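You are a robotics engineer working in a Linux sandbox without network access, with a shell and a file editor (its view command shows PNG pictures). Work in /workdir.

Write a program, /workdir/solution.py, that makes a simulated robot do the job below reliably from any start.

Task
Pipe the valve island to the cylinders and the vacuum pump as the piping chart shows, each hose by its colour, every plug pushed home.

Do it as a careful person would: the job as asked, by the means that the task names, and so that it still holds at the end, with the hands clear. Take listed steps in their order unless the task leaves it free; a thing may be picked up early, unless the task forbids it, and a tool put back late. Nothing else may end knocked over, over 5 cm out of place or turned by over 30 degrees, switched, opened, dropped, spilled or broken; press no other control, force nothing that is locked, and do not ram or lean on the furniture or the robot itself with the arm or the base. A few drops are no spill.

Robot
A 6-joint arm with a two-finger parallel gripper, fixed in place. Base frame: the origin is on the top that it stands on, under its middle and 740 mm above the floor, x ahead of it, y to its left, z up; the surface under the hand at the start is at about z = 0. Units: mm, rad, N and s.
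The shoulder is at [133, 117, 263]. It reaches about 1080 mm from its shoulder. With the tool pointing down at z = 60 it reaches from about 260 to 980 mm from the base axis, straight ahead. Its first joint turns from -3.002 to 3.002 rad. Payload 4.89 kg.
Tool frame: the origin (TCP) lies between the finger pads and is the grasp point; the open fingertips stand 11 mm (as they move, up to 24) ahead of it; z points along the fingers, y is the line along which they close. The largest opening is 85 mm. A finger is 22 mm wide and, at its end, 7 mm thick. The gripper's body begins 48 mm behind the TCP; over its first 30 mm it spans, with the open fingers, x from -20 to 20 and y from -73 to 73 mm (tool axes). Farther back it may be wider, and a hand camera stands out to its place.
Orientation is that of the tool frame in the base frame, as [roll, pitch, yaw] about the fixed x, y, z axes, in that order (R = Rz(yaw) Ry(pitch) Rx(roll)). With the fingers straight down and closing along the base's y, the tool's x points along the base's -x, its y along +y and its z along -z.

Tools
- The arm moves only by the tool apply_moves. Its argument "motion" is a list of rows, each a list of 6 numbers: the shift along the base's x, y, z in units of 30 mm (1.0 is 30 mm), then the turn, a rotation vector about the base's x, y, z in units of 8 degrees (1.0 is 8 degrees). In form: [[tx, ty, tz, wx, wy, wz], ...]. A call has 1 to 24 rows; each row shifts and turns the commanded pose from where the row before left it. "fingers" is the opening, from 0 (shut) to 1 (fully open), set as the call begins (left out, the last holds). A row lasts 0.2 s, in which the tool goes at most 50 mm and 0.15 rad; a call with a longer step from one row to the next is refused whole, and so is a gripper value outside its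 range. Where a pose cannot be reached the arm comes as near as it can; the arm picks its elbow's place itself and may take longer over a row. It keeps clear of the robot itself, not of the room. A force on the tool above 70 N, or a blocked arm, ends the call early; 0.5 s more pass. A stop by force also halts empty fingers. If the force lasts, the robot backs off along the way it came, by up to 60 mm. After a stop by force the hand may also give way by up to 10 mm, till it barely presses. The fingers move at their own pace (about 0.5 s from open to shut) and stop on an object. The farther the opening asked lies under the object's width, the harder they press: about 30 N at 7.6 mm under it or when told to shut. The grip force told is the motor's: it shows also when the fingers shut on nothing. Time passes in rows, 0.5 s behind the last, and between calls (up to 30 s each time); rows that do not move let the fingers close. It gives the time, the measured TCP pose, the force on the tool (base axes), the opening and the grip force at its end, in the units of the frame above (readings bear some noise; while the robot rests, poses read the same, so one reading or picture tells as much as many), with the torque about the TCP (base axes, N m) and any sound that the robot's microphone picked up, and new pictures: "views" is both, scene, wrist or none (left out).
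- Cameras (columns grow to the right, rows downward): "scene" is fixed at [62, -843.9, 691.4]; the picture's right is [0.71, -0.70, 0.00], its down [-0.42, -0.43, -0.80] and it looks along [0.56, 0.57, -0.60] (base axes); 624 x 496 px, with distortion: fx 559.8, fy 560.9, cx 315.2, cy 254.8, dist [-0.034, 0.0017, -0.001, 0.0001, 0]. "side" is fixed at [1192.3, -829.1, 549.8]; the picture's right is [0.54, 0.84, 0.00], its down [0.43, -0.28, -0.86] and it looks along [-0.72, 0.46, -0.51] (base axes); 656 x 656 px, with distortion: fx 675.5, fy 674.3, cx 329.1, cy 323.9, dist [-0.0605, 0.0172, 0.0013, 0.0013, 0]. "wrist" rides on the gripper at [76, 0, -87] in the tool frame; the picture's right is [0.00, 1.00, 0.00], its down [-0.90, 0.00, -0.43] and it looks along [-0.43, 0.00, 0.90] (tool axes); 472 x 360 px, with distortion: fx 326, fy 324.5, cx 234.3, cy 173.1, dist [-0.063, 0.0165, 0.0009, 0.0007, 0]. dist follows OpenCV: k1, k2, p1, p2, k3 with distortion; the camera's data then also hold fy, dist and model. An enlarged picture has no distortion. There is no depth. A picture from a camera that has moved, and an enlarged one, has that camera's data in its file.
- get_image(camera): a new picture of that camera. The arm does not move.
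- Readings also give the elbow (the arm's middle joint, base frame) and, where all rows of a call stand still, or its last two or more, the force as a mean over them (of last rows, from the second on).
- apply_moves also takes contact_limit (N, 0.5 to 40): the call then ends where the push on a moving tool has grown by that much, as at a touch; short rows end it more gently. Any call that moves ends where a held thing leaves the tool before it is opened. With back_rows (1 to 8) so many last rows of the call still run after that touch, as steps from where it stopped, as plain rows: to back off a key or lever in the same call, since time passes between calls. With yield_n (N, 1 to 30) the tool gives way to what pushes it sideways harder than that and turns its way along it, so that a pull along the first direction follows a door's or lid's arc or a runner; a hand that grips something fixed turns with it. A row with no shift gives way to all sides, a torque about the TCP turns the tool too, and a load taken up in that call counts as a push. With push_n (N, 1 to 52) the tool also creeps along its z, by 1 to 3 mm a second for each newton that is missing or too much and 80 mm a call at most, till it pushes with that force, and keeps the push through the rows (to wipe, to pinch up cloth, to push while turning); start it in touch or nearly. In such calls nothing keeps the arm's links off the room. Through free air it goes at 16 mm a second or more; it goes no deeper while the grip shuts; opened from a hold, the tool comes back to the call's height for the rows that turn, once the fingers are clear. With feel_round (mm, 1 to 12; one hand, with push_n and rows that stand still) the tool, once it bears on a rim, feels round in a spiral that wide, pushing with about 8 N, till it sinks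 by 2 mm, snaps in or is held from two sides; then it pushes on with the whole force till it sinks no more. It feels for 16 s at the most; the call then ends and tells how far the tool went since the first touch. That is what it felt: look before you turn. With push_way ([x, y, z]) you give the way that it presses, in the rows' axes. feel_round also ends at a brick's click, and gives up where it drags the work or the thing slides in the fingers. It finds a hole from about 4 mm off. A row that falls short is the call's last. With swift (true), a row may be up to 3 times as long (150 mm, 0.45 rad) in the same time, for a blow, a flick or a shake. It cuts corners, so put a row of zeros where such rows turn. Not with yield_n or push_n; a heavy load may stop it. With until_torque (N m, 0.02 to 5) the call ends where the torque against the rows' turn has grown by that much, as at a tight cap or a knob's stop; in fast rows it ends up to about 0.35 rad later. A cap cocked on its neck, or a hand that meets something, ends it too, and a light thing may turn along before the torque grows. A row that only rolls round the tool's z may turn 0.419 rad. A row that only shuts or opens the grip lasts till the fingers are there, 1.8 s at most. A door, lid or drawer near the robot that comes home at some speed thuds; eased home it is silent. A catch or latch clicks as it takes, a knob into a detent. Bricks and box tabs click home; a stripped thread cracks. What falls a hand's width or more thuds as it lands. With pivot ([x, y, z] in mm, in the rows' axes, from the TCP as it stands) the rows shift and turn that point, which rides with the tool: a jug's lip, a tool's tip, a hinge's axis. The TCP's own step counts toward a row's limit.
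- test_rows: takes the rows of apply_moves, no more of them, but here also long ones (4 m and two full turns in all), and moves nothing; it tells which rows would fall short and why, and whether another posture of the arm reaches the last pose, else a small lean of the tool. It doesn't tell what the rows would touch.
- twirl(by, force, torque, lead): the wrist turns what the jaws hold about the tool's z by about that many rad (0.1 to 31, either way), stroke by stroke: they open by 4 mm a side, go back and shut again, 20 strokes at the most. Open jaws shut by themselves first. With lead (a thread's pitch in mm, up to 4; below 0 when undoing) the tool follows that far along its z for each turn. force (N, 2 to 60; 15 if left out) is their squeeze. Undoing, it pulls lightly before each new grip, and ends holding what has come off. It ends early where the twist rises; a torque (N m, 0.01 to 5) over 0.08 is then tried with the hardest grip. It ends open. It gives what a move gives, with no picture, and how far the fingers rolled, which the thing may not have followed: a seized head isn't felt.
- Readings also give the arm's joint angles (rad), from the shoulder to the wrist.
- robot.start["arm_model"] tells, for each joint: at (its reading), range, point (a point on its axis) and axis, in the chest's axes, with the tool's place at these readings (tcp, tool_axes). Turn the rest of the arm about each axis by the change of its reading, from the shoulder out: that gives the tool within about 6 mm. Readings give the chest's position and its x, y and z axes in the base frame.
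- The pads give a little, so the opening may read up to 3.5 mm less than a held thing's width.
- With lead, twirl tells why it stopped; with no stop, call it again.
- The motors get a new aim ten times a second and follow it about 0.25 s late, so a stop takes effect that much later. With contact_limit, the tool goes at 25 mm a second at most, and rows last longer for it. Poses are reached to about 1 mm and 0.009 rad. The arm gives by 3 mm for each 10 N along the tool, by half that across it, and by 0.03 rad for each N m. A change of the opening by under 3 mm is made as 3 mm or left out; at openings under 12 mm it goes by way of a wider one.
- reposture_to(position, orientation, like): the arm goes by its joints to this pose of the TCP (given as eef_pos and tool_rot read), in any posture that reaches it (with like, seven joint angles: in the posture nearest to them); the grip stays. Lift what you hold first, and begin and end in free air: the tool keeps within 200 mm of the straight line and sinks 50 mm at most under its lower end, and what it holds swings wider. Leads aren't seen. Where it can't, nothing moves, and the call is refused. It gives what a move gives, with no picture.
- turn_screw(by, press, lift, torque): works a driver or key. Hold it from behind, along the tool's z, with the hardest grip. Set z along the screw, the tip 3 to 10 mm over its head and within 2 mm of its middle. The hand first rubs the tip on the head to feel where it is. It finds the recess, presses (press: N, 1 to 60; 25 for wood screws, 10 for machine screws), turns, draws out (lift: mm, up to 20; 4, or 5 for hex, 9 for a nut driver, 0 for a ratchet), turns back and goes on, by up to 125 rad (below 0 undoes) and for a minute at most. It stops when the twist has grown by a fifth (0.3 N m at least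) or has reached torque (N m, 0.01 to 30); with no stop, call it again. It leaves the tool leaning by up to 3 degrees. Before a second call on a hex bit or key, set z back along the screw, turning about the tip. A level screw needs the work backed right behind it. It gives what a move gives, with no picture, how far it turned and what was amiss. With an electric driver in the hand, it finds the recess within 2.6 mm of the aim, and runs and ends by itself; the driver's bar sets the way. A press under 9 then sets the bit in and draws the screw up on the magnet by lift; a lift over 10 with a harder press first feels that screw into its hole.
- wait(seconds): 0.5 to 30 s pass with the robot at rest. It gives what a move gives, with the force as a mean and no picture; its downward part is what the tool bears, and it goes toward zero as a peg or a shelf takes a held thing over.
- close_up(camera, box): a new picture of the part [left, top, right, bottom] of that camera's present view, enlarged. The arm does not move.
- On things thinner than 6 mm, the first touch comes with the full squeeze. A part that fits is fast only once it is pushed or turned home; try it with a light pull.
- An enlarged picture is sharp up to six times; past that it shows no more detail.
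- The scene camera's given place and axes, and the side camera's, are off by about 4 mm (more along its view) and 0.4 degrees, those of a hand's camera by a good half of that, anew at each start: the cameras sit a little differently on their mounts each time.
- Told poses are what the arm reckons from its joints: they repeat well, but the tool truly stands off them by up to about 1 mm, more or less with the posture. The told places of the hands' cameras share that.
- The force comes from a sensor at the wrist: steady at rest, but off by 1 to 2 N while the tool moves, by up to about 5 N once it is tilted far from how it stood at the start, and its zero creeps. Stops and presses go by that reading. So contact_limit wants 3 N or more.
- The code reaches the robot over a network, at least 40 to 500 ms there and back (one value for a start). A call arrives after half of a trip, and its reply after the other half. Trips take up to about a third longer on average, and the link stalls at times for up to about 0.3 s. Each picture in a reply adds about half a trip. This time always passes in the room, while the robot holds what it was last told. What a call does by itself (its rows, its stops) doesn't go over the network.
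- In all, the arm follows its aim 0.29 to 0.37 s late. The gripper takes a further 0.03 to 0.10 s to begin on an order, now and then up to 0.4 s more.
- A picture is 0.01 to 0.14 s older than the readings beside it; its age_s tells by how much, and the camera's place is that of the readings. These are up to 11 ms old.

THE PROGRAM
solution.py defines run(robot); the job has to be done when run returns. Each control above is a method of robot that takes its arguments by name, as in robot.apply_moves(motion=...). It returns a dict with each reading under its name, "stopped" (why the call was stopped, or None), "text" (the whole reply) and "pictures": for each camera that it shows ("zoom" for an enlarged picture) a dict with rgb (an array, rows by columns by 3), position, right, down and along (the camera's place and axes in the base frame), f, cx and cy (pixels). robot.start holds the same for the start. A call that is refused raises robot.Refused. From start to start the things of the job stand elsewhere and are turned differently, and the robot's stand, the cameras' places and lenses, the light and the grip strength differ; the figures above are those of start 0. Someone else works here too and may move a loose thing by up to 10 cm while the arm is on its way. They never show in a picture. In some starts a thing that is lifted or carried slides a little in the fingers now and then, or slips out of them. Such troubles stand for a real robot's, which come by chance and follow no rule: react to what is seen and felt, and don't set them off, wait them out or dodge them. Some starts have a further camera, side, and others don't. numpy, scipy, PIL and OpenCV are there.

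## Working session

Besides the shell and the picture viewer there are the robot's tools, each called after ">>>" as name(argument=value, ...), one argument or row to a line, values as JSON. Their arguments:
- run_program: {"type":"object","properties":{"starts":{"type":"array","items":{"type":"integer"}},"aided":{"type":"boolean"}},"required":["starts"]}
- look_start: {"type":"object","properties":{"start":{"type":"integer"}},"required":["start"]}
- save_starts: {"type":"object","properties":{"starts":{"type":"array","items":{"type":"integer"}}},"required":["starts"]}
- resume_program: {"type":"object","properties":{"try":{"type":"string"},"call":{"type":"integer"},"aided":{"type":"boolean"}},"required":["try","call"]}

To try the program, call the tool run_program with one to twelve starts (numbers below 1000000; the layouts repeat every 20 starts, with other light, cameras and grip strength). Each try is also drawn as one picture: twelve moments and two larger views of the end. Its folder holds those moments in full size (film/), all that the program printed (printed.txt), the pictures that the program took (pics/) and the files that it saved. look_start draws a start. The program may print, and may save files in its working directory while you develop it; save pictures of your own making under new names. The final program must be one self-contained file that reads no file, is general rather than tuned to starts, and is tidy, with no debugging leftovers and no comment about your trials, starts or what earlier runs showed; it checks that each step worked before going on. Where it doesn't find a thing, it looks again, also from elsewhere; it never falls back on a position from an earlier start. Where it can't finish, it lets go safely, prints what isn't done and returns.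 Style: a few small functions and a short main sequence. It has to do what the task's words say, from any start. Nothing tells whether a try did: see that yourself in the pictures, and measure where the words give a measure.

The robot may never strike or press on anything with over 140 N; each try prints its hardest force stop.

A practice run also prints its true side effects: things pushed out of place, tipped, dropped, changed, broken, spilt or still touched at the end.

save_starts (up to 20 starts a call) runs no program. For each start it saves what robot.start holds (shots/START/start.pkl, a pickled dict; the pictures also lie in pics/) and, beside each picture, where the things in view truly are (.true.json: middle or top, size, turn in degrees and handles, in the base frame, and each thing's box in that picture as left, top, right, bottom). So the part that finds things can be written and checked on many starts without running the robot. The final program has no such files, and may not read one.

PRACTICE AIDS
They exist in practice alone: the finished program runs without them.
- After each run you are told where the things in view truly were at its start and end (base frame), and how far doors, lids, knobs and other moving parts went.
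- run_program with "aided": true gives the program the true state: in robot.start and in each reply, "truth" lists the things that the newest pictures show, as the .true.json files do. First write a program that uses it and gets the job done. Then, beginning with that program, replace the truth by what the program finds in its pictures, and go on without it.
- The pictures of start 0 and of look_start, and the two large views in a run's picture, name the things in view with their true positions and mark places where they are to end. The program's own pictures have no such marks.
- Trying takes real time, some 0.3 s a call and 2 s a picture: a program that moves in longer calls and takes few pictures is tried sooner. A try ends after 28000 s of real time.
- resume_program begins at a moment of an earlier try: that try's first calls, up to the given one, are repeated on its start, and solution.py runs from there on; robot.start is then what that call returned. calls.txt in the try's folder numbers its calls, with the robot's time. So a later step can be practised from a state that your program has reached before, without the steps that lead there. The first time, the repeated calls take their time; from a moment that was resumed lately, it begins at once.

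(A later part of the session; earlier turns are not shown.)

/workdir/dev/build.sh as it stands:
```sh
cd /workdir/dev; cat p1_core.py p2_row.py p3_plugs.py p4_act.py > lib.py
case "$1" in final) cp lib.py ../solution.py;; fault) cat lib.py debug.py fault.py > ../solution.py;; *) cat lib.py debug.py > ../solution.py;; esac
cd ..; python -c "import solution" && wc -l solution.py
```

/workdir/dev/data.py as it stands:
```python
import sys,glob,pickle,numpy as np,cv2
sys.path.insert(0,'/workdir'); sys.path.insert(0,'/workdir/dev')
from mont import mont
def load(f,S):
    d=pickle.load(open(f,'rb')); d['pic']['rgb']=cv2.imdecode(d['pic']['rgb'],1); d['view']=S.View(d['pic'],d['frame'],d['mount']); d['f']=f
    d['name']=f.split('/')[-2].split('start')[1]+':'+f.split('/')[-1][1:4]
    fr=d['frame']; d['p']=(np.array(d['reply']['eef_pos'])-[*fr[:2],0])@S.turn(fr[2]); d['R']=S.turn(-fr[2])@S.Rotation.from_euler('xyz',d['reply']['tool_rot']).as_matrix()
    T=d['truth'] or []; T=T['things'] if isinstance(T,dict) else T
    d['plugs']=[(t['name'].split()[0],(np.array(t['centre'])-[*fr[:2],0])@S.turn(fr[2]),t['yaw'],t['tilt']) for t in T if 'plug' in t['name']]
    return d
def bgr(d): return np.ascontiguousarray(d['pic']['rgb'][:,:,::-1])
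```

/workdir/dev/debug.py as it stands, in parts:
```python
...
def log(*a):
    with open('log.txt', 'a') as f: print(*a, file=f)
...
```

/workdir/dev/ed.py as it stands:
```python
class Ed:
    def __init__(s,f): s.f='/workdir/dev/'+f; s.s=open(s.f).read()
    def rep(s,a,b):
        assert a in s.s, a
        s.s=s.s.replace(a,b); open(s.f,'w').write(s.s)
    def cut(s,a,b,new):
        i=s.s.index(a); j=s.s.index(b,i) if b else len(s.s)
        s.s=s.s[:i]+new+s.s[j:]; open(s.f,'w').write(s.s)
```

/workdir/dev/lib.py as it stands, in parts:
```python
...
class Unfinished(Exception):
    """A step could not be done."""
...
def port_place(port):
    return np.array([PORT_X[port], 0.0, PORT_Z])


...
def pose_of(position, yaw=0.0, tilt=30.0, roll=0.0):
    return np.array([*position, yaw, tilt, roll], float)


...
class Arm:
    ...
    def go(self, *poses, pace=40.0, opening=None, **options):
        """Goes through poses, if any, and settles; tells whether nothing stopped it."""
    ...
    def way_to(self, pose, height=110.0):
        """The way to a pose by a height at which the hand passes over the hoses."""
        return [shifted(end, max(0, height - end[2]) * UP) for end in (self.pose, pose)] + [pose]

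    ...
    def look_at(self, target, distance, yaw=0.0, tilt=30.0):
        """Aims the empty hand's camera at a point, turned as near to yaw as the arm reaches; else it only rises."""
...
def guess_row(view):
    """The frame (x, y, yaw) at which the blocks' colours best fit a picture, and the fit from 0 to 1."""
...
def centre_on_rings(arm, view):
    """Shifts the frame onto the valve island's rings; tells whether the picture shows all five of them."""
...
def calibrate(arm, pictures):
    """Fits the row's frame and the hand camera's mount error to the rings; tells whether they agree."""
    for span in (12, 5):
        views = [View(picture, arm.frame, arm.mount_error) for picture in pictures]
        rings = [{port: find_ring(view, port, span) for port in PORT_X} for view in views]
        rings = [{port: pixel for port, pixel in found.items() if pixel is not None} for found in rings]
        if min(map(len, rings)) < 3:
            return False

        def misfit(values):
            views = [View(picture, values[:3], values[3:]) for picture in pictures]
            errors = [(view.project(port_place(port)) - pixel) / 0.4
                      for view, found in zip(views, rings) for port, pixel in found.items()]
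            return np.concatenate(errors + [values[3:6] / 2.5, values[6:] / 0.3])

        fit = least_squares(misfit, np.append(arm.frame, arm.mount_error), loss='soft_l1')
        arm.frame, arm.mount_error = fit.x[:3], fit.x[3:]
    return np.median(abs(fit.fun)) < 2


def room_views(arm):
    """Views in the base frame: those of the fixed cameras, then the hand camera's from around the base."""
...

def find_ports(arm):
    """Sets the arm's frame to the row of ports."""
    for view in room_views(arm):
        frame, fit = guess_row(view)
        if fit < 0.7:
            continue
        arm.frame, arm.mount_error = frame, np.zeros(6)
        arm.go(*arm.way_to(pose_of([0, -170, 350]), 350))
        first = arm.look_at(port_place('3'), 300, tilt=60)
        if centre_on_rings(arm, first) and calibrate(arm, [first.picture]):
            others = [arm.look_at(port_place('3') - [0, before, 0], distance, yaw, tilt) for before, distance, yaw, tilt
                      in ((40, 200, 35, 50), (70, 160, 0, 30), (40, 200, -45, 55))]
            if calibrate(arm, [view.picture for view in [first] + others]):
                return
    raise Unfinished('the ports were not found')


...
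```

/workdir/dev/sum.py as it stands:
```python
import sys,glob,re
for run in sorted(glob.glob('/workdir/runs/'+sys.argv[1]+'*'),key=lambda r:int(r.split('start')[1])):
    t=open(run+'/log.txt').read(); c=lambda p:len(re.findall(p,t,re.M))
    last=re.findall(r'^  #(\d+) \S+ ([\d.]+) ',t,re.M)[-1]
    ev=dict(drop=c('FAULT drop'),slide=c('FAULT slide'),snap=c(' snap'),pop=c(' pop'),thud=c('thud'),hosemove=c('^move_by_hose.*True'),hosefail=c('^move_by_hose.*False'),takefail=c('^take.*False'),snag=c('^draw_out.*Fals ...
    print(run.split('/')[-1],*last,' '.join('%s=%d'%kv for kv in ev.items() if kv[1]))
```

>>> run_program(
  starts=[120,122,123,125,126,127,129,131,132,133,134,135],
)

```text
start 120: the program ran to its end; ended at 511 s after 233 calls; force stops 0; side effects: none; picture: runs/023_start120/film.png
truly, at the start (base frame, mm): blue air hose middle [348.0, -387.0, 4.0]; blue hose plug middle [249.0, -314.0, 9.0], turned 34.0 degrees; blue hose plug middle [316.0, -269.0, 9.0], turned 34.0 degrees; red air hose middle [463.0, -373.0, 4.0]; red hose plug middle [401.0, -267.0, 9.0], turned 11.0 degrees; red hose plug middle [480.0, -252.0, 9.0], turned 11.0 degrees; green air hose middle [583.0, -399.0, 4.0]; green hose plug middle [545.0, -283.0, 9.0], turned -1.0 degrees; green hose plug middle [625.0, -284.0, 9.0], turned -1.0 degrees; yellow air hose middle [766.0, -417.0, 4.0]; yellow hose plug middle [683.0, -329.0, 9.0], turned 21.0 degrees; yellow hose plug middle [758.0, -292.0, 9.0], turned 23.0 degrees; black air hose middle [812.0, -469.0, 7.0]; black hose plug middle [869.0, -371.0, 10.0], turned -46.0 degrees; black hose plug middle [889.0, -380.0, 10.0], turned -25.0 degrees; piping chart middle [445.0, 38.0, 133.0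], turned 4.0 degrees
truly, at the end (base frame, mm): blue air hose middle [393.0, -305.0, 34.0]; blue hose plug middle [280.0, -202.0, 50.0], turned 1.0 degrees; blue hose plug middle [505.0, -202.0, 50.0], turned 0.0 degrees; red air hose middle [410.0, -314.0, 27.0]; red hose plug middle [360.0, -202.0, 50.0], turned 1.0 degrees; red hose plug middle [460.0, -202.0, 50.0], turned 0.0 degrees; green air hose middle [662.0, -313.0, 28.0]; green hose plug middle [595.0, -202.0, 50.0], turned 0.0 degrees; green hose plug middle [730.0, -202.0, 50.0], turned -1.0 degrees; yellow air hose middle [675.0, -299.0, 32.0]; yellow hose plug middle [550.0, -202.0, 50.0], turned 0.0 degrees; yellow hose plug middle [800.0, -202.0, 50.0], turned 0.0 degrees; black air hose middle [759.0, -303.0, 37.0]; black hose plug middle [640.0, -202.0, 50.0], turned 0.0 degrees; black hose plug middle [880.0, -202.0, 50.0], turned 0.0 degrees

start 122: the program ran to its end; ended at 451 s after 219 calls; force stops 0; side effects: none; picture: runs/023_start122/film.png
truly, at the start (base frame, mm): blue air hose middle [233.0, -487.0, 4.0]; blue hose plug middle [135.0, -414.0, 9.0], turned 34.0 degrees; blue hose plug middle [201.0, -369.0, 9.0], turned 34.0 degrees; red air hose middle [361.0, -456.0, 4.0]; red hose plug middle [298.0, -351.0, 9.0], turned 12.0 degrees; red hose plug middle [376.0, -335.0, 9.0], turned 12.0 degrees; green air hose middle [480.0, -479.0, 4.0]; green hose plug middle [450.0, -360.0, 9.0], turned -5.0 degrees; green hose plug middle [530.0, -367.0, 9.0], turned -5.0 degrees; yellow air hose middle [662.0, -513.0, 4.0]; yellow hose plug middle [585.0, -417.0, 9.0], turned 20.0 degrees; yellow hose plug middle [661.0, -390.0, 9.0], turned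 20.0 degrees; black air hose middle [796.0, -572.0, 4.0]; black hose plug middle [735.0, -465.0, 9.0], turned 11.0 degrees; black hose plug middle [813.0, -451.0, 9.0], turned 11.0 degrees; piping chart middle [449.0, -24.0, 133.0], turned 3.0 degrees
truly, at the end (base frame, mm): blue air hose middle [293.0, -405.0, 35.0]; blue hose plug middle [180.0, -302.0, 50.0], turned 0.0 degrees; blue hose plug middle [405.0, -302.0, 50.0], turned -1.0 degrees; red air hose middle [309.0, -414.0, 27.0]; red hose plug middle [260.0, -302.0, 50.0], turned 0.0 degrees; red hose plug middle [360.0, -302.0, 50.0], turned 0.0 degrees; green air hose middle [563.0, -413.0, 27.0]; green hose plug middle [495.0, -302.0, 50.0], turned 0.0 degrees; green hose plug middle [630.0, -302.0, 50.0], turned 0.0 degrees; yellow air hose middle [575.0, -399.0, 32.0]; yellow hose plug middle [450.0, -302.0, 50.0], turned 0.0 degrees; yellow hose plug middle [700.0, -302.0, 50.0], turned -1.0 degrees; black air hose middle [659.0, -402.0, 36.0]; black hose plug middle [540.0, -302.0, 50.0], turned 0.0 degrees; black hose plug middle [780.0, -302.0, 50.0], turned 0.0 degrees; piping chart middle [483.0, -64.0, 133.0], turned 11.0 degrees

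start 123: the program ran to its end; ended at 502 s after 232 calls; force stops 0; side effects: none; picture: runs/023_start123/film.png
truly, at the start (base frame, mm): blue air hose middle [259.0, -566.0, 4.0]; blue hose plug middle [204.0, -456.0, 9.0], turned 8.0 degrees; blue hose plug middle [283.0, -446.0, 9.0], turned 8.0 degrees; red air hose middle [406.0, -455.0, 4.0]; red hose plug middle [374.0, -337.0, 9.0], turned -4.0 degrees; red hose plug middle [453.0, -342.0, 9.0], turned -4.0 degrees; green air hose middle [558.0, -464.0, 4.0]; green hose plug middle [515.0, -349.0, 9.0], turned 1.0 degrees; green hose plug middle [596.0, -347.0, 9.0], turned 1.0 degrees; yellow air hose middle [661.0, -521.0, 5.0]; yellow hose plug middle [575.0, -435.0, 10.0], turned 26.0 degrees; yellow hose plug middle [643.0, -400.0, 9.0], turned 27.0 degrees; black air hose middle [770.0, -540.0, 4.0]; black hose plug middle [711.0, -432.0, 9.0], turned 10.0 degrees; black hose plug middle [790.0, -419.0, 9.0], turned 10.0 degrees; piping chart middle [596.0, -30.0, 133.0], turned -5.0 degrees
truly, at the end (base frame, mm): blue air hose middle [393.0, -405.0, 35.0]; blue hose plug middle [280.0, -302.0, 50.0], turned 1.0 degrees; blue hose plug middle [505.0, -302.0, 50.0], turned 0.0 degrees; red air hose middle [410.0, -414.0, 27.0]; red hose plug middle [360.0, -302.0, 50.0], turned 0.0 degrees; red hose plug middle [460.0, -302.0, 50.0], turned 0.0 degrees; green air hose middle [660.0, -414.0, 33.0]; green hose plug middle [595.0, -302.0, 50.0], turned 0.0 degrees; green hose plug middle [730.0, -302.0, 50.0], turned -1.0 degrees; yellow air hose middle [672.0, -401.0, 37.0]; yellow hose plug middle [550.0, -302.0, 50.0], turned 1.0 degrees; yellow hose plug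 middle [799.0, -302.0, 50.0], turned -2.0 degrees; black air hose middle [761.0, -401.0, 33.0]; black hose plug middle [640.0, -302.0, 50.0], turned 0.0 degrees; black hose plug middle [880.0, -302.0, 50.0], turned 0.0 degrees; piping chart middle [596.0, -30.0, 133.0], turned -5.0 degrees

start 125: the program ran to its end; ended at 468 s after 202 calls; force stops 0; side effects: none; picture: runs/023_start125/film.png
truly, at the start (base frame, mm): blue air hose middle [176.0, -519.0, 4.0]; blue hose plug middle [185.0, -397.0, 9.0], turned -23.0 degrees; blue hose plug middle [259.0, -428.0, 9.0], turned -23.0 degrees; red air hose middle [313.0, -408.0, 4.0]; red hose plug middle [274.0, -288.0, 9.0], turned -7.0 degrees; red hose plug middle [354.0, -297.0, 9.0], turned -7.0 degrees; green air hose middle [491.0, -458.0, 4.0]; green hose plug middle [452.0, -342.0, 9.0], turned 0.0 degrees; green hose plug middle [532.0, -343.0, 9.0], turned 0.0 degrees; yellow air hose middle [650.0, -405.0, 4.0]; yellow hose plug middle [652.0, -282.0, 9.0], turned -20.0 degrees; yellow hose plug middle [727.0, -310.0, 9.0], turned -20.0 degrees; black air hose middle [847.0, -486.0, 4.0]; black hose plug middle [796.0, -375.0, 9.0], turned 5.0 degrees; black hose plug middle [875.0, -367.0, 9.0], turned 5.0 degrees
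truly, at the end (base frame, mm): blue air hose middle [344.0, -355.0, 35.0]; blue hose plug middle [230.0, -252.0, 50.0], turned 1.0 degrees; blue hose plug middle [455.0, -252.0, 50.0], turned -1.0 degrees; red air hose middle [371.0, -364.0, 28.0]; red hose plug middle [310.0, -252.0, 50.0], turned 0.0 degrees; red hose plug middle [410.0, -252.0, 50.0], turned 0.0 degrees; green air hose middle [612.0, -363.0, 29.0]; green hose plug middle [545.0, -252.0, 50.0], turned 0.0 degrees; green hose plug middle [680.0, -252.0, 50.0], turned -1.0 degrees; yellow air hose middle [625.0, -350.0, 34.0]; yellow hose plug middle [501.0, -252.0, 50.0], turned 2.0 degrees; yellow hose plug middle [750.0, -252.0, 50.0], turned -1.0 degrees; black air hose middle [709.0, -353.0, 37.0]; black hose plug middle [590.0, -252.0, 50.0], turned 0.0 degrees; black hose plug middle [830.0, -252.0, 50.0], turned -1.0 degrees; piping chart middle [496.0, -12.0, 133.0], turned 3.0 degrees

start 126: the program ran to its end; ended at 445 s after 219 calls; force stops 0; side effects: none; picture: runs/023_start126/film.png
truly, at the start (base frame, mm): blue air hose middle [-3.0, -490.0, 4.0]; blue hose plug middle [28.0, -371.0, 9.0], turned -34.0 degrees; blue hose plug middle [95.0, -416.0, 9.0], turned -34.0 degrees; red air hose middle [322.0, -533.0, 4.0]; red hose plug middle [245.0, -438.0, 9.0], turned 20.0 degrees; red hose plug middle [320.0, -411.0, 9.0], turned 20.0 degrees; green air hose middle [383.0, -459.0, 4.0]; green hose plug middle [334.0, -338.0, 9.0], turned -12.0 degrees; green hose plug middle [412.0, -354.0, 9.0], turned -12.0 degrees; yellow air hose middle [541.0, -493.0, 4.0]; yellow hose plug middle [539.0, -371.0, 9.0], turned -18.0 degrees; yellow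 hose plug middle [615.0, -396.0, 9.0], turned -18.0 degrees; black air hose middle [741.0, -475.0, 4.0]; black hose plug middle [684.0, -367.0, 9.0], turned 9.0 degrees; black hose plug middle [763.0, -354.0, 9.0], turned 9.0 degrees
truly, at the end (base frame, mm): blue air hose middle [244.0, -403.0, 30.0]; blue hose plug middle [130.0, -302.0, 50.0], turned 1.0 degrees; blue hose plug middle [355.0, -302.0, 50.0], turned 0.0 degrees; red air hose middle [259.0, -415.0, 32.0]; red hose plug middle [210.0, -302.0, 50.0], turned 0.0 degrees; red hose plug middle [310.0, -302.0, 50.0], turned 0.0 degrees; green air hose middle [534.0, -410.0, 31.0]; green hose plug middle [445.0, -302.0, 50.0], turned 0.0 degrees; green hose plug middle [580.0, -302.0, 50.0], turned 0.0 degrees; yellow air hose middle [526.0, -400.0, 34.0]; yellow hose plug middle [400.0, -302.0, 50.0], turned 2.0 degrees; yellow hose plug middle [650.0, -302.0, 50.0], turned -1.0 degrees; black air hose middle [609.0, -403.0, 37.0]; black hose plug middle [490.0, -302.0, 50.0], turned 1.0 degrees; black hose plug middle [730.0, -302.0, 50.0], turned -1.0 degrees; piping chart middle [520.0, -40.0, 133.0], turned 3.0 degrees

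start 127: the program ran to its end; ended at 644 s after 247 calls; force stops 0; side effects: none; picture: runs/023_start127/film.png
truly, at the start (base frame, mm): blue air hose middle [334.0, -444.0, 9.0]; blue hose plug middle [224.0, -393.0, 9.0], turned 47.0 degrees; blue hose plug middle [267.0, -344.0, 10.0], turned 51.0 degrees; red air hose middle [383.0, -436.0, 4.0]; red hose plug middle [367.0, -314.0, 9.0], turned -11.0 degrees; red hose plug middle [437.0, -329.0, 9.0], turned -6.0 degrees; green air hose middle [510.0, -390.0, 4.0]; green hose plug middle [498.0, -268.0, 9.0], turned -13.0 degrees; green hose plug middle [575.0, -286.0, 9.0], turned -13.0 degrees; yellow air hose middle [646.0, -461.0, 4.0]; yellow hose plug middle [635.0, -339.0, 9.0], turned -14.0 degrees; yellow hose plug middle [713.0, -359.0, 9.0], turned -14.0 degrees; black air hose middle [879.0, -382.0, 4.0]; black hose plug middle [845.0, -264.0, 9.0], turned -3.0 degrees; black hose plug middle [925.0, -268.0, 9.0], turned -3.0 degrees; piping chart middle [639.0, 54.0, 133.0], turned -5.0 degrees
truly, at the end (base frame, mm): blue air hose middle [394.0, -304.0, 34.0]; blue hose plug middle [280.0, -202.0, 50.0], turned 0.0 degrees; blue hose plug middle [505.0, -202.0, 50.0], turned 0.0 degrees; red air hose middle [411.0, -314.0, 28.0]; red hose plug middle [360.0, -202.0, 50.0], turned 0.0 degrees; red hose plug middle [460.0, -202.0, 50.0], turned 0.0 degrees; green air hose middle [663.0, -313.0, 27.0]; green hose plug middle [595.0, -202.0, 50.0], turned 0.0 degrees; green hose plug middle [730.0, -202.0, 50.0], turned 0.0 degrees; yellow air hose middle [675.0, -299.0, 32.0]; yellow hose plug middle [550.0, -202.0, 50.0], turned 0.0 degrees; yellow hose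 plug middle [800.0, -202.0, 50.0], turned 0.0 degrees; black air hose middle [760.0, -303.0, 36.0]; black hose plug middle [640.0, -202.0, 50.0], turned 1.0 degrees; black hose plug middle [880.0, -202.0, 50.0], turned -1.0 degrees; piping chart middle [639.0, 54.0, 133.0], turned -5.0 degrees

start 129: the program ran to its end; ended at 421 s after 198 calls; force stops 0; side effects: none; picture: runs/023_start129/film.png
truly, at the start (base frame, mm): blue air hose middle [341.0, -486.0, 4.0]; blue hose plug middle [270.0, -386.0, 9.0], turned 16.0 degrees; blue hose plug middle [347.0, -364.0, 9.0], turned 16.0 degrees; red air hose middle [568.0, -440.0, 4.0]; red hose plug middle [533.0, -325.0, 9.0], turned -2.0 degrees; red hose plug middle [613.0, -325.0, 9.0], turned -3.0 degrees; green air hose middle [587.0, -438.0, 6.0]; green hose plug middle [591.0, -317.0, 9.0], turned -20.0 degrees; green hose plug middle [650.0, -337.0, 9.0], turned -13.0 degrees; yellow air hose middle [762.0, -463.0, 4.0]; yellow hose plug middle [742.0, -346.0, 9.0], turned -11.0 degrees; yellow hose plug middle [821.0, -352.0, 9.0], turned -12.0 degrees; black air hose middle [868.0, -488.0, 4.0]; black hose plug middle [869.0, -362.0, 9.0], turned -17.0 degrees; black hose plug middle [941.0, -394.0, 9.0], turned -18.0 degrees; piping chart middle [461.0, 0.0, 133.0], turned 3.0 degrees
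truly, at the end (base frame, mm): blue air hose middle [443.0, -355.0, 35.0]; blue hose plug middle [330.0, -252.0, 50.0], turned 1.0 degrees; blue hose plug middle [555.0, -252.0, 50.0], turned 0.0 degrees; red air hose middle [459.0, -364.0, 27.0]; red hose plug middle [410.0, -252.0, 50.0], turned 0.0 degrees; red hose plug middle [510.0, -252.0, 50.0], turned 0.0 degrees; green air hose middle [713.0, -363.0, 27.0]; green hose plug middle [645.0, -252.0, 50.0], turned 0.0 degrees; green hose plug middle [780.0, -252.0, 50.0], turned 0.0 degrees; yellow air hose middle [725.0, -349.0, 32.0]; yellow hose plug middle [600.0, -252.0, 50.0], turned 0.0 degrees; yellow hose plug middle [850.0, -252.0, 50.0], turned -1.0 degrees; black air hose middle [809.0, -353.0, 37.0]; black hose plug middle [690.0, -252.0, 50.0], turned 0.0 degrees; black hose plug middle [930.0, -252.0, 50.0], turned -1.0 degrees

start 131: the program ran to its end; ended at 461 s after 219 calls; force stops 0; side effects: none; picture: runs/023_start131/film.png
truly, at the start (base frame, mm): blue air hose middle [234.0, -408.0, 4.0]; blue hose plug middle [156.0, -313.0, 9.0], turned 21.0 degrees; blue hose plug middle [231.0, -285.0, 9.0], turned 21.0 degrees; red air hose middle [349.0, -432.0, 4.0]; red hose plug middle [349.0, -310.0, 9.0], turned -19.0 degrees; red hose plug middle [425.0, -336.0, 9.0], turned -19.0 degrees; green air hose middle [462.0, -381.0, 4.0]; green hose plug middle [483.0, -258.0, 9.0], turned -31.0 degrees; green hose plug middle [552.0, -300.0, 9.0], turned -31.0 degrees; yellow air hose middle [745.0, -378.0, 4.0]; yellow hose plug middle [642.0, -314.0, 9.0], turned 38.0 degrees; yellow hose plug middle [703.0, -263.0, 9.0], turned 40.0 degrees; black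 air hose middle [808.0, -440.0, 7.0]; black hose plug middle [813.0, -320.0, 10.0], turned -20.0 degrees; black hose plug middle [875.0, -338.0, 10.0], turned -16.0 degrees
truly, at the end (base frame, mm): blue air hose middle [343.0, -305.0, 35.0]; blue hose plug middle [230.0, -202.0, 50.0], turned 0.0 degrees; blue hose plug middle [455.0, -202.0, 50.0], turned -1.0 degrees; red air hose middle [359.0, -314.0, 27.0]; red hose plug middle [310.0, -202.0, 50.0], turned 0.0 degrees; red hose plug middle [410.0, -202.0, 50.0], turned 0.0 degrees; green air hose middle [617.0, -313.0, 27.0]; green hose plug middle [545.0, -202.0, 50.0], turned 0.0 degrees; green hose plug middle [680.0, -202.0, 50.0], turned 0.0 degrees; yellow air hose middle [625.0, -299.0, 32.0]; yellow hose plug middle [500.0, -202.0, 50.0], turned 0.0 degrees; yellow hose plug middle [750.0, -202.0, 50.0], turned 0.0 degrees; black air hose middle [710.0, -303.0, 36.0]; black hose plug middle [590.0, -202.0, 50.0], turned 1.0 degrees; black hose plug middle [830.0, -202.0, 50.0], turned 0.0 degrees; piping chart middle [525.0, 50.0, 133.0], turned -5.0 degrees

start 132: the program ran to its end; ended at 523 s after 209 calls; force stops 0; side effects: none; picture: runs/023_start132/film.png
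truly, at the start (base frame, mm): blue air hose middle [240.0, -418.0, 4.0]; blue hose plug middle [182.0, -310.0, 9.0], turned 9.0 degrees; blue hose plug middle [261.0, -297.0, 9.0], turned 9.0 degrees; red air hose middle [324.0, -494.0, 6.0]; red hose plug middle [298.0, -389.0, 12.0], turned -155.0 degrees; red hose plug middle [359.0, -388.0, 10.0], turned 152.0 degrees; green air hose middle [476.0, -454.0, 4.0]; green hose plug middle [464.0, -338.0, 9.0], turned -14.0 degrees; green hose plug middle [523.0, -341.0, 9.0], turned -6.0 degrees; yellow air hose middle [650.0, -490.0, 4.0]; yellow hose plug middle [622.0, -371.0, 9.0], turned -6.0 degrees; yellow hose plug middle [702.0, -379.0, 9.0], turned -6.0 degrees; black air hose middle [842.0, -447.0, 4.0]; black hose plug middle [759.0, -357.0, 9.0], turned 23.0 degrees; black hose plug middle [833.0, -325.0, 9.0], turned 23.0 degrees; piping chart middle [443.0, 30.0, 133.0], turned 1.0 degrees
truly, at the end (base frame, mm): blue air hose middle [343.0, -354.0, 32.0]; blue hose plug middle [230.0, -252.0, 50.0], turned 1.0 degrees; blue hose plug middle [455.0, -252.0, 50.0], turned -1.0 degrees; red air hose middle [361.0, -365.0, 38.0]; red hose plug middle [410.0, -252.0, 50.0], turned 180.0 degrees; red hose plug middle [310.0, -252.0, 50.0], turned -180.0 degrees; green air hose middle [612.0, -363.0, 27.0]; green hose plug middle [545.0, -252.0, 50.0], turned 0.0 degrees; green hose plug middle [680.0, -252.0, 50.0], turned 0.0 degrees; yellow air hose middle [625.0, -349.0, 32.0]; yellow hose plug middle [500.0, -252.0, 50.0], turned 0.0 degrees; yellow hose plug middle [750.0, -252.0, 50.0], turned -1.0 degrees; black air hose middle [709.0, -353.0, 36.0]; black hose plug middle [590.0, -252.0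, 50.0], turned 1.0 degrees; black hose plug middle [830.0, -252.0, 50.0], turned 0.0 degrees; piping chart middle [489.0, 0.0, 133.0], turned 6.0 degrees

start 133: the program ran to its end; ended at 579 s after 228 calls; force stops 0; side effects: none; picture: runs/023_start133/film.png
truly, at the start (base frame, mm): blue air hose middle [226.0, -347.0, 4.0]; blue hose plug middle [198.0, -228.0, 9.0], turned -6.0 degrees; blue hose plug middle [278.0, -236.0, 9.0], turned -6.0 degrees; red air hose middle [478.0, -460.0, 6.0]; red hose plug middle [473.0, -334.0, 9.0], turned -16.0 degrees; red hose plug middle [556.0, -367.0, 10.0], turned -20.0 degrees; green air hose middle [539.0, -360.0, 4.0]; green hose plug middle [486.0, -247.0, 9.0], turned 7.0 degrees; green hose plug middle [566.0, -242.0, 9.0], turned 7.0 degrees; yellow air hose middle [729.0, -366.0, 4.0]; yellow hose plug middle [658.0, -266.0, 9.0], turned 16.0 degrees; yellow hose plug middle [735.0, -243.0, 9.0], turned 16.0 degrees; black air hose middle [845.0, -448.0, 4.0]; black hose plug middle [794.0, -337.0, 9.0], turned 6.0 degrees; black hose plug middle [873.0, -329.0, 9.0], turned 6.0 degrees; piping chart middle [438.0, 42.0, 133.0], turned 7.0 degrees
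truly, at the end (base frame, mm): blue air hose middle [394.0, -303.0, 29.0]; blue hose plug middle [280.0, -202.0, 50.0], turned 1.0 degrees; blue hose plug middle [505.0, -202.0, 50.0], turned 0.0 degrees; red air hose middle [409.0, -315.0, 32.0]; red hose plug middle [360.0, -202.0, 50.0], turned 0.0 degrees; red hose plug middle [460.0, -202.0, 50.0], turned 0.0 degrees; green air hose middle [663.0, -313.0, 27.0]; green hose plug middle [595.0, -202.0, 50.0], turned 0.0 degrees; green hose plug middle [730.0, -202.0, 50.0], turned 0.0 degrees; yellow air hose middle [676.0, -299.0, 32.0]; yellow hose plug middle [550.0, -202.0, 50.0], turned 1.0 degrees; yellow hose plug middle [800.0, -202.0, 50.0], turned 0.0 degrees; black air hose middle [760.0, -303.0, 36.0]; black hose plug middle [640.0, -202.0, 50.0], turned 1.0 degrees; black hose plug middle [880.0, -202.0, 50.0], turned 0.0 degrees

start 134: the program ran to its end; ended at 405 s after 198 calls; force stops 0; side effects: none; picture: runs/023_start134/film.png
truly, at the start (base frame, mm): blue air hose middle [210.0, -520.0, 4.0]; blue hose plug middle [220.0, -398.0, 9.0], turned -24.0 degrees; blue hose plug middle [293.0, -430.0, 9.0], turned -24.0 degrees; red air hose middle [333.0, -469.0, 4.0]; red hose plug middle [365.0, -350.0, 9.0], turned -35.0 degrees; red hose plug middle [430.0, -396.0, 9.0], turned -35.0 degrees; green air hose middle [536.0, -471.0, 4.0]; green hose plug middle [552.0, -349.0, 9.0], turned -27.0 degrees; green hose plug middle [624.0, -385.0, 9.0], turned -27.0 degrees; yellow air hose middle [751.0, -462.0, 4.0]; yellow hose plug middle [701.0, -350.0, 9.0], turned 5.0 degrees; yellow hose plug middle [780.0, -343.0, 9.0], turned 5.0 degrees; black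 air hose middle [852.0, -477.0, 4.0]; black hose plug middle [861.0, -355.0, 9.0], turned -23.0 degrees; black hose plug middle [935.0, -386.0, 9.0], turned -23.0 degrees; piping chart middle [618.0, -40.0, 133.0], turned 0.0 degrees
truly, at the end (base frame, mm): blue air hose middle [393.0, -405.0, 34.0]; blue hose plug middle [280.0, -302.0, 50.0], turned 1.0 degrees; blue hose plug middle [505.0, -302.0, 50.0], turned -1.0 degrees; red air hose middle [413.0, -414.0, 27.0]; red hose plug middle [360.0, -302.0, 50.0], turned 0.0 degrees; red hose plug middle [460.0, -302.0, 50.0], turned 0.0 degrees; green air hose middle [662.0, -413.0, 27.0]; green hose plug middle [595.0, -302.0, 50.0], turned 0.0 degrees; green hose plug middle [730.0, -302.0, 50.0], turned 0.0 degrees; yellow air hose middle [675.0, -399.0, 32.0]; yellow hose plug middle [550.0, -302.0, 50.0], turned 0.0 degrees; yellow hose plug middle [799.0, -302.0, 50.0], turned -2.0 degrees; black air hose middle [760.0, -403.0, 37.0]; black hose plug middle [640.0, -302.0, 50.0], turned 1.0 degrees; black hose plug middle [880.0, -302.0, 50.0], turned -1.0 degrees; piping chart middle [618.0, -40.0, 133.0], turned 0.0 degrees

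start 135: the program ran to its end; ended at 487 s after 228 calls; force stops 0; side effects: none; picture: runs/023_start135/film.png
truly, at the start (base frame, mm): blue air hose middle [340.0, -362.0, 4.0]; blue hose plug middle [247.0, -290.0, 9.0], turned 31.0 degrees; blue hose plug middle [309.0, -239.0, 9.0], turned 30.0 degrees; red air hose middle [405.0, -379.0, 7.0]; red hose plug middle [361.0, -264.0, 10.0], turned 4.0 degrees; red hose plug middle [442.0, -263.0, 10.0], turned 1.0 degrees; green air hose middle [489.0, -315.0, 4.0]; green hose plug middle [463.0, -192.0, 9.0], turned -10.0 degrees; green hose plug middle [542.0, -207.0, 9.0], turned -11.0 degrees; yellow air hose middle [677.0, -329.0, 4.0]; yellow hose plug middle [713.0, -213.0, 9.0], turned -37.0 degrees; yellow hose plug middle [778.0, -260.0, 9.0], turned -37.0 degrees; black air hose middle [882.0, -394.0, 4.0]; black hose plug middle [849.0, -276.0, 9.0], turned -3.0 degrees; black hose plug middle [929.0, -281.0, 9.0], turned -3.0 degrees
truly, at the end (base frame, mm): blue air hose middle [394.0, -255.0, 34.0]; blue hose plug middle [280.0, -152.0, 50.0], turned 1.0 degrees; blue hose plug middle [505.0, -152.0, 50.0], turned 0.0 degrees; red air hose middle [410.0, -264.0, 27.0]; red hose plug middle [360.0, -152.0, 50.0], turned 0.0 degrees; red hose plug middle [460.0, -152.0, 50.0], turned 0.0 degrees; green air hose middle [668.0, -263.0, 29.0]; green hose plug middle [595.0, -152.0, 50.0], turned 0.0 degrees; green hose plug middle [730.0, -152.0, 50.0], turned 0.0 degrees; yellow air hose middle [676.0, -250.0, 33.0]; yellow hose plug middle [550.0, -152.0, 50.0], turned 1.0 degrees; yellow hose plug middle [800.0, -152.0, 50.0], turned 0.0 degrees; black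 air hose middle [759.0, -253.0, 37.0]; black hose plug middle [640.0, -152.0, 50.0], turned 0.0 degrees; black hose plug middle [880.0, -152.0, 50.0], turned 0.0 degrees; piping chart middle [678.0, 106.0, 133.0], turned -4.0 degrees
```

```bash
cd /workdir; python dev/sum.py 023
```

```text
023_start120 233 511.2 snap=10 hosemove=1 insp=1
023_start122 219 450.7 snap=10 press=3 insp=1
023_start123 232 502.2 snap=10 hosemove=2 insp=1
023_start125 202 467.8 snap=10 insp=1
023_start126 219 445.2 snap=10 hosemove=1 insp=1
023_start127 247 644.0 snap=10 hosemove=3 insp=1
023_start129 198 420.6 snap=10 insp=1
023_start131 219 461.2 snap=10 press=3 insp=1
023_start132 209 522.5 snap=10 miss=1 press=1 insp=1
023_start133 228 579.2 snap=10 hosemove=2 insp=1
023_start134 198 404.9 snap=10 insp=1
023_start135 228 486.7 snap=10 hosemove=2 insp=1
```

```bash
cd /workdir; grep -B16 -A14 '^push_home.*False' runs/023_start132/log.txt | cut -c1-170; grep -h '^gap_at' runs/023_start122/log.txt runs/023_start131/log.txt | awk '{printf "%s%s ", $3, ":"$6}'; echo; grep -h 'press_from' runs/023_start122/log.txt | head -8 | cut -c1-170; python - <<'E'
import re,glob,numpy as np
for r in sorted(glob.glob('/workdir/runs/02[23]*')):
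    F=[np.linalg.norm(eval(m)) for m in re.findall(r' F (\[.*?\])',open(r+'/log.txt').read())]
    print(r[-9:],round(max(F),1),re.findall(r'cpu (\d+)',open(r+'/log.txt').read()),end='; ')
E
```

```text
fit_plug (. [-199.9 -152.3   20. ]) -> ([-200.5 -151.4   12. ] [1.2 7.4] 0.42)
fit_plug (. [-199.1 -154.1   31. ]) -> ([-199.1 -156.7   30.7] [-0.2  0.9] 0.28)
fit_plug (. [-198.3 -155.9   42. ]) -> ([-202.4 -154.9   49.5] [ 2.2 20.3] 0.24)
look_closely (. (red [-202.2 -151.3    9. ] 28 0.96 0.00 -222)) -> (. (red [-200.5 -151.3   11.3] 25.24 0.97 8.22 0.00))
plan_body_grip (. . (red [-200.5 -151.3   11.3] 25.24 0.97 8.22 0.00) 25) -> ([-197.5 -157.7   29.6   25.2   15.     0. ] 29)
  #54 fetch/take 130.8 [-197.6 -157.9   90.4   25.    15.1   -0. ] F [0.1, 0.3, -1.2] w 28.8   
  #55 fetch/take 134.6 [-196.9 -156.9   29.    25.5   15.2   -0. ] F [-0.6, 0.9, -0.3] w 28.8   
  #56 fetch/take 136.0 [-197.  -156.9   29.    25.5   15.2   -0. ] F [-0.4, 0.7, -0.7] w 18.8   
take (. [-197.5 -157.7   29.6   25.2   15.     0. ] 29 (17 20.50)) -> True
  #57 fetch/draw_out 140.4 [-197.3 -157.4  101.4   25.5   15.2   -0. ] F [-0.6, 0.5, -1.4] w 18.8   
draw_out (. [0 0 0]) -> True
  #59 fetch/plug_in 148.3 [-90.1 -81.2  80.4  -0.   29.8  -0. ] F [0.7, 0.7, -1.0] w 18.8   
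fit_plug (. [-90.1 -70.4  64.9]) -> ([-90.  -69.8  64.8] [-0. -2.] 0.46)
plug_in_hand (. . red ([ 1.7 -0.  18.8] [..])) -> ([ 2.1  0.  19.2] [..])
  #61 plug_in/push_home 152.7 [-89.6 -38.7  68.3  -0.1   8.8   0.3] F [0.0, 0.1, -0.8] w 18.8   
  #62 plug_in/push_home 154.4 [-90.2 -30.7  68.9   0.2   8.5  -0.2] F [0.2, 0.3, -1.0] w 18.8 stopped in row 2: the force on the tool   
push_home (. 1 [-90.  -19.6  68.6   0.    9.   -0. ]) -> False
  #63 fetch/plug_in 157.7 [-90.2 -80.3  80.5   0.3  29.9  -0.3] F [0.4, 0.7, -1.5] w 18.8   
fit_plug (. [-90.2 -68.9  64.9]) -> ([-89.9 -68.9  65.1] [ 0.  -0.2] 0.46)
plug_in_hand (. . red ([ 2.1  0.  19.2] [..])) -> ([ 2.2  0.  19.1] [..])
  #65 plug_in/push_home 162.0 [-89.6 -39.   68.7  -0.1   9.2   0.3] F [0.3, 0.0, -1.0] w 18.8   
  #66 plug_in/push_home 163.9 [-90.  -25.1  68.    0.    8.7  -0.1] F [-1.1, -8.1, -5.4] w 18.8   
  #67 plug_in/push_home 167.5 [-89.9 -12.3  69.6  -0.    7.2  -0.1] F [-0.6, -1.3, -0.5] w 18.8 stopped in row 13: the force on the tool snap 
  #68 plug_in/push_home 168.9 [-90.  -12.3  69.5  -0.    7.2  -0.1] F [-0.1, 0.2, -0.3] w 27.6   
  #69 plug_in/push_home 170.7 [-89.9 -18.2 114.3  -0.    7.2  -0.1] F [-0.1, 0.2, -0.5] w 27.6   
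push_home (. 1 [-90.  -19.7  68.5   0.    9.2  -0. ]) -> True
plug_in (. red 1 ([ 1.7 -0.  18.8] [..])) -> True
  #71 survey/look_at 174.5 [-189.  -216.7  216.    -0.1   29.9   -0.3] F [0.2, 0.6, -1.0] w 85.2   
survey (. red (B) ()) -> (((red [ -2. -88.   9.] -84 0.89 0.00 225) B))
  #73 look_closely/look_at 180.2 [-59.  -94.2 100.3 -84.   30.    0.2] F [2.1, -0.5, 0.7] w 85.2   
fit_plug (. [ -5.  -87.8   9. ]) -> ([ -7.4 -88.5   9. ] [  0.8 -14.8] 0.34)
A:-1.61 B:-3.24 1:-0.61 2:-1.02 3:-0.73 4:-0.25 5:-0.35 C:1.01 D:0.92 E:1.16 A:-1.99 B:-3.44 1:-0.58 2:-0.79 3:-0.68 4:0.59 5:-0.08 C:1.29 D:1.39 E:1.42 
  #199 inspect/press_from_behind 416.6 [181.1 -48.7 112.6  -0.3   9.9   0.2] F [0.9, 0.0, 0.6] w 28.4   
  #200 inspect/press_from_behind 419.4 [179.  -49.4  66.9   0.2  10.2  -0.2] F [1.0, 0.4, 0.7] w 28.4   
  #201 inspect/press_from_behind 420.5 [180.  -48.8  66.8   0.2  10.2  -0.2] F [0.6, 0.5, 0.7] w 13.1   
  #202 inspect/press_from_behind 423.5 [179.4 -41.9  67.2  -0.4   7.6  -0.5] F [0.5, -1.2, -0.5] w 13.7 stopped in row 12: the force on the tool  
  #203 inspect/press_from_behind 424.6 [179.6 -44.5  67.1  -0.4   7.8  -0.5] F [0.2, 0.4, 0.3] w 27.5   
  #204 inspect/press_from_behind 426.3 [179.8 -48.4 112.6   0.2  10.2   0. ] F [0.5, 0.0, 0.8] w 27.5   
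press_from_behind (. C 1.01) -> None
  #206 inspect/press_from_behind 428.1 [249.9 -48.4 111.5   0.2  10.2   0.1] F [0.4, 0.7, 0.5] w 27.5   
_start101 9.5 ['68']; start2003 8.6 ['92']; start2008 8.4 ['70']; start2018 13.4 ['70']; start2024 8.6 ['71']; start2070 9.8 ['81']; _start120 8.9 ['77']; _start122 9.9 ['66']; _start123 9.7 ['80']; _start125 9.9 ['70']; _start126 10.1 ['72']; _start127 8.5 ['81']; _start129 9.5 ['64']; _start131 10.8 ['66']; _start132 9.8 ['67']; _start133 11.1 ['79']; _start134 10.0 ['65']; _start135 8.1 ['78']; 
```

```bash
cd /workdir; python - <<'E'
import re,glob,numpy as np
for r in sorted(glob.glob('/workdir/runs/02[23]*')+glob.glob('/workdir/runs/012*')):
    g=dict(re.findall(r'^gap_at \(\. (\S) \w+\) -> (\S+)',open(r+'/log.txt').read(),re.M))
    print(r[-5:],' '.join('%5s'%g[p][:5] for p in 'AB12345CDE'))
E
cat dev/t_insp.py | head -30; grep -n 'inspect/look_at' runs/023_start122/log.txt | head -1 | cut -c1-40;  grep -n 'inspect/look_at' runs/023_start131/log.txt | head -1| cut -c1-40
```

```text
art60 -0.70 -2.03 -0.42 -0.93 -0.95  0.06  0.14 -0.51 -0.57  0.28
art63  0.13 -0.87 -0.37 -0.98 -0.27  0.33 -0.14 -1.20 -0.82  0.35
art66  0.68 -0.53 -0.35 -0.99 -0.53  0.04 -0.13 -1.62 -1.28  0.52
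art70 -1.75 -2.99 -0.11 -0.75 -0.36  0.35 -0.41  1.88  1.62  1.60
art74 -1.17 -2.20 -0.27 -0.78 -0.25  0.24  0.24 -0.12 -0.11  0.14
art75 -1.77 -2.87 -0.11 -0.77 -0.23  0.38 -0.01  1.30  1.47  1.45
art77 -0.54 -1.35 -0.38 -0.96 -0.29  0.36  0.06 -0.22 -0.35 -0.45
art78  0.54 -0.66 -0.58 -0.93 -0.56  0.17 -0.04 -0.74 -1.31 -0.70
rt101  0.76 -0.57 -0.68 -0.58 -1.12  0.31 -0.10 -1.20 -0.83 -0.91
t2003 -0.09 -1.06 -0.53 -1.03 -0.66  0.07 -0.27 -1.77 -1.30 -0.76
t2008  0.03 -1.04 -0.84 -0.96 -0.74  0.05 -0.34 -1.16 -1.25 -0.72
t2018 -1.86 -2.93 -0.68 -1.18 -0.37 -0.01 -0.18  0.08  0.37  1.55
t2024 -0.73 -2.04 -0.17 -0.74 -0.27  0.22 -0.16  0.59  0.22  0.47
t2070  0.19 -0.52 -0.62 -0.84 -0.70  0.17 -0.14 -1.86 -1.59 -0.25
rt120 -0.58 -1.71 -0.13 -0.79 -0.53  0.52 -0.01 -0.17 -0.18  0.12
rt122 -1.61 -3.24 -0.61 -1.02 -0.73 -0.25 -0.35  1.01  0.92  1.16
rt123  0.44 -0.31 -0.52 -0.99 -0.55 -0.04 -0.50 -1.18 -0.84 -0.47
rt125 -0.66 -1.95 -0.52 -1.28 -0.77 -0.10 -0.17  0.27 -0.12  0.11
rt126 -1.12 -2.15 -0.16 -1.05 -0.36  0.29  0.23  0.33  0.55  0.88
rt127 -0.32 -1.64 -0.53 -1.06 -0.81  0.08 -0.08 -0.30 -0.55  0.41
rt129 -0.54 -1.32 -0.54 -0.54 -1.18  0.31 -0.21 -0.35 -0.64 -0.02
rt131 -1.99 -3.44 -0.58 -0.79 -0.68  0.59 -0.08  1.29  1.39  1.42
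rt132 -0.13 -1.07 -0.77 -1.18 -0.86  0.02  0.05 -0.79 -0.57 -0.16
rt133 -0.61 -2.09 -0.59 -0.82 -0.60  0.35 -0.08 -0.03  0.15  0.41
rt134 -1.53 -2.82 -0.06 -0.56 -0.44  0.33 -0.52  0.28 -0.16  0.31
rt135 -0.16 -1.53 -0.47 -0.80 -1.31  0.04 -0.35 -0.10  0.02  0.21
from data import *
import lib as S
np.set_printoptions(precision=1,suppress=True,linewidth=200)
orig=S.plug_edges
def nostem(eyes,rolls,lim):
    p,n=orig(eyes,rolls); k=p[0,:,1]<lim
    return p[:,k],n[:,k]
E={}
for f in sorted(glob.glob('/workdir/runs/0*/v*wrist.pkl')):
    if int(f.split('/')[-2][:3])<8: continue
    d=pickle.load(open(f,'rb'))
    if d['who'][0]!='inspect' or not d['truth']: continue
    d=load(f,S); face=np.median([c[1] for k,c,_,_ in d['plugs'] if c[2]>45])
    for port,col in d['used'].items():
        if abs(S.PORT_X[port]-d['p'][0])>100: continue
        t=[c for k,c,_,_ in d['plugs'] if k==col and np.linalg.norm(c-S.port_place(port))<25]
        if not t or abs(t[0][1]-face)>.8 or face<-14.3: continue
        row=[]
        for lim in (99,14.5,13.5):
            S.plug_edges=lambda e,r:nostem(e,r,lim); g=S.gap_at(d['view'],port,col); row.append(np.nan if g is None else g)
        E.setdefault(port,[]).append(row)
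for p in S.PORT_X: a=np.array(E[p]); print(p,len(a),np.nanmean(a,0),np.nanstd(a,0),np.nanmin(a,0),np.nanmax(a,0),np.isnan(a).sum(0))
269:  #193 inspect/look_at 402.0 [-230.3
269:  #193 inspect/look_at 412.8 [-231.2
```

```bash
cd /workdir/dev; cp lib.py lib_023.py; python - <<'E'
from ed import Ed
e=Ed('p2_row.py')
e.rep("if min(map(len, rings)) < 3:","if sum(map(len, rings)) < 3 * len(pictures):")
e.cut("def find_ports",None,'''def ring_pictures(arm):
    """Pictures of the rings at both ends of the row, and of the valve island's from three sides."""
    looks = (('B', 15, 210, 0, 45), ('3', 40, 200, -45, 55), ('3', 70, 160, 0, 30),
             ('3', 40, 200, 35, 50), ('D', 15, 210, 0, 45))
    return [arm.look_at(port_place(port) - [0, before, 0], distance, yaw, tilt).picture
            for port, before, distance, yaw, tilt in looks]


def find_ports(arm):
    """Sets the arm's frame to the row of ports."""
    for view in room_views(arm):
        frame, fit = guess_row(view)
        if fit < 0.7:
            continue
        arm.frame, arm.mount_error = frame, np.zeros(6)
        arm.go(*arm.way_to(pose_of([0, -170, 350]), 350))
        first = arm.look_at(port_place('3'), 300, tilt=60)
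        if centre_on_rings(arm, first) and calibrate(arm, [first.picture]):
            if calibrate(arm, [first.picture] + ring_pictures(arm)):
                return
    raise Unfinished('the ports were not found')
''')
E
sh build.sh
```

```text
977 solution.py
```

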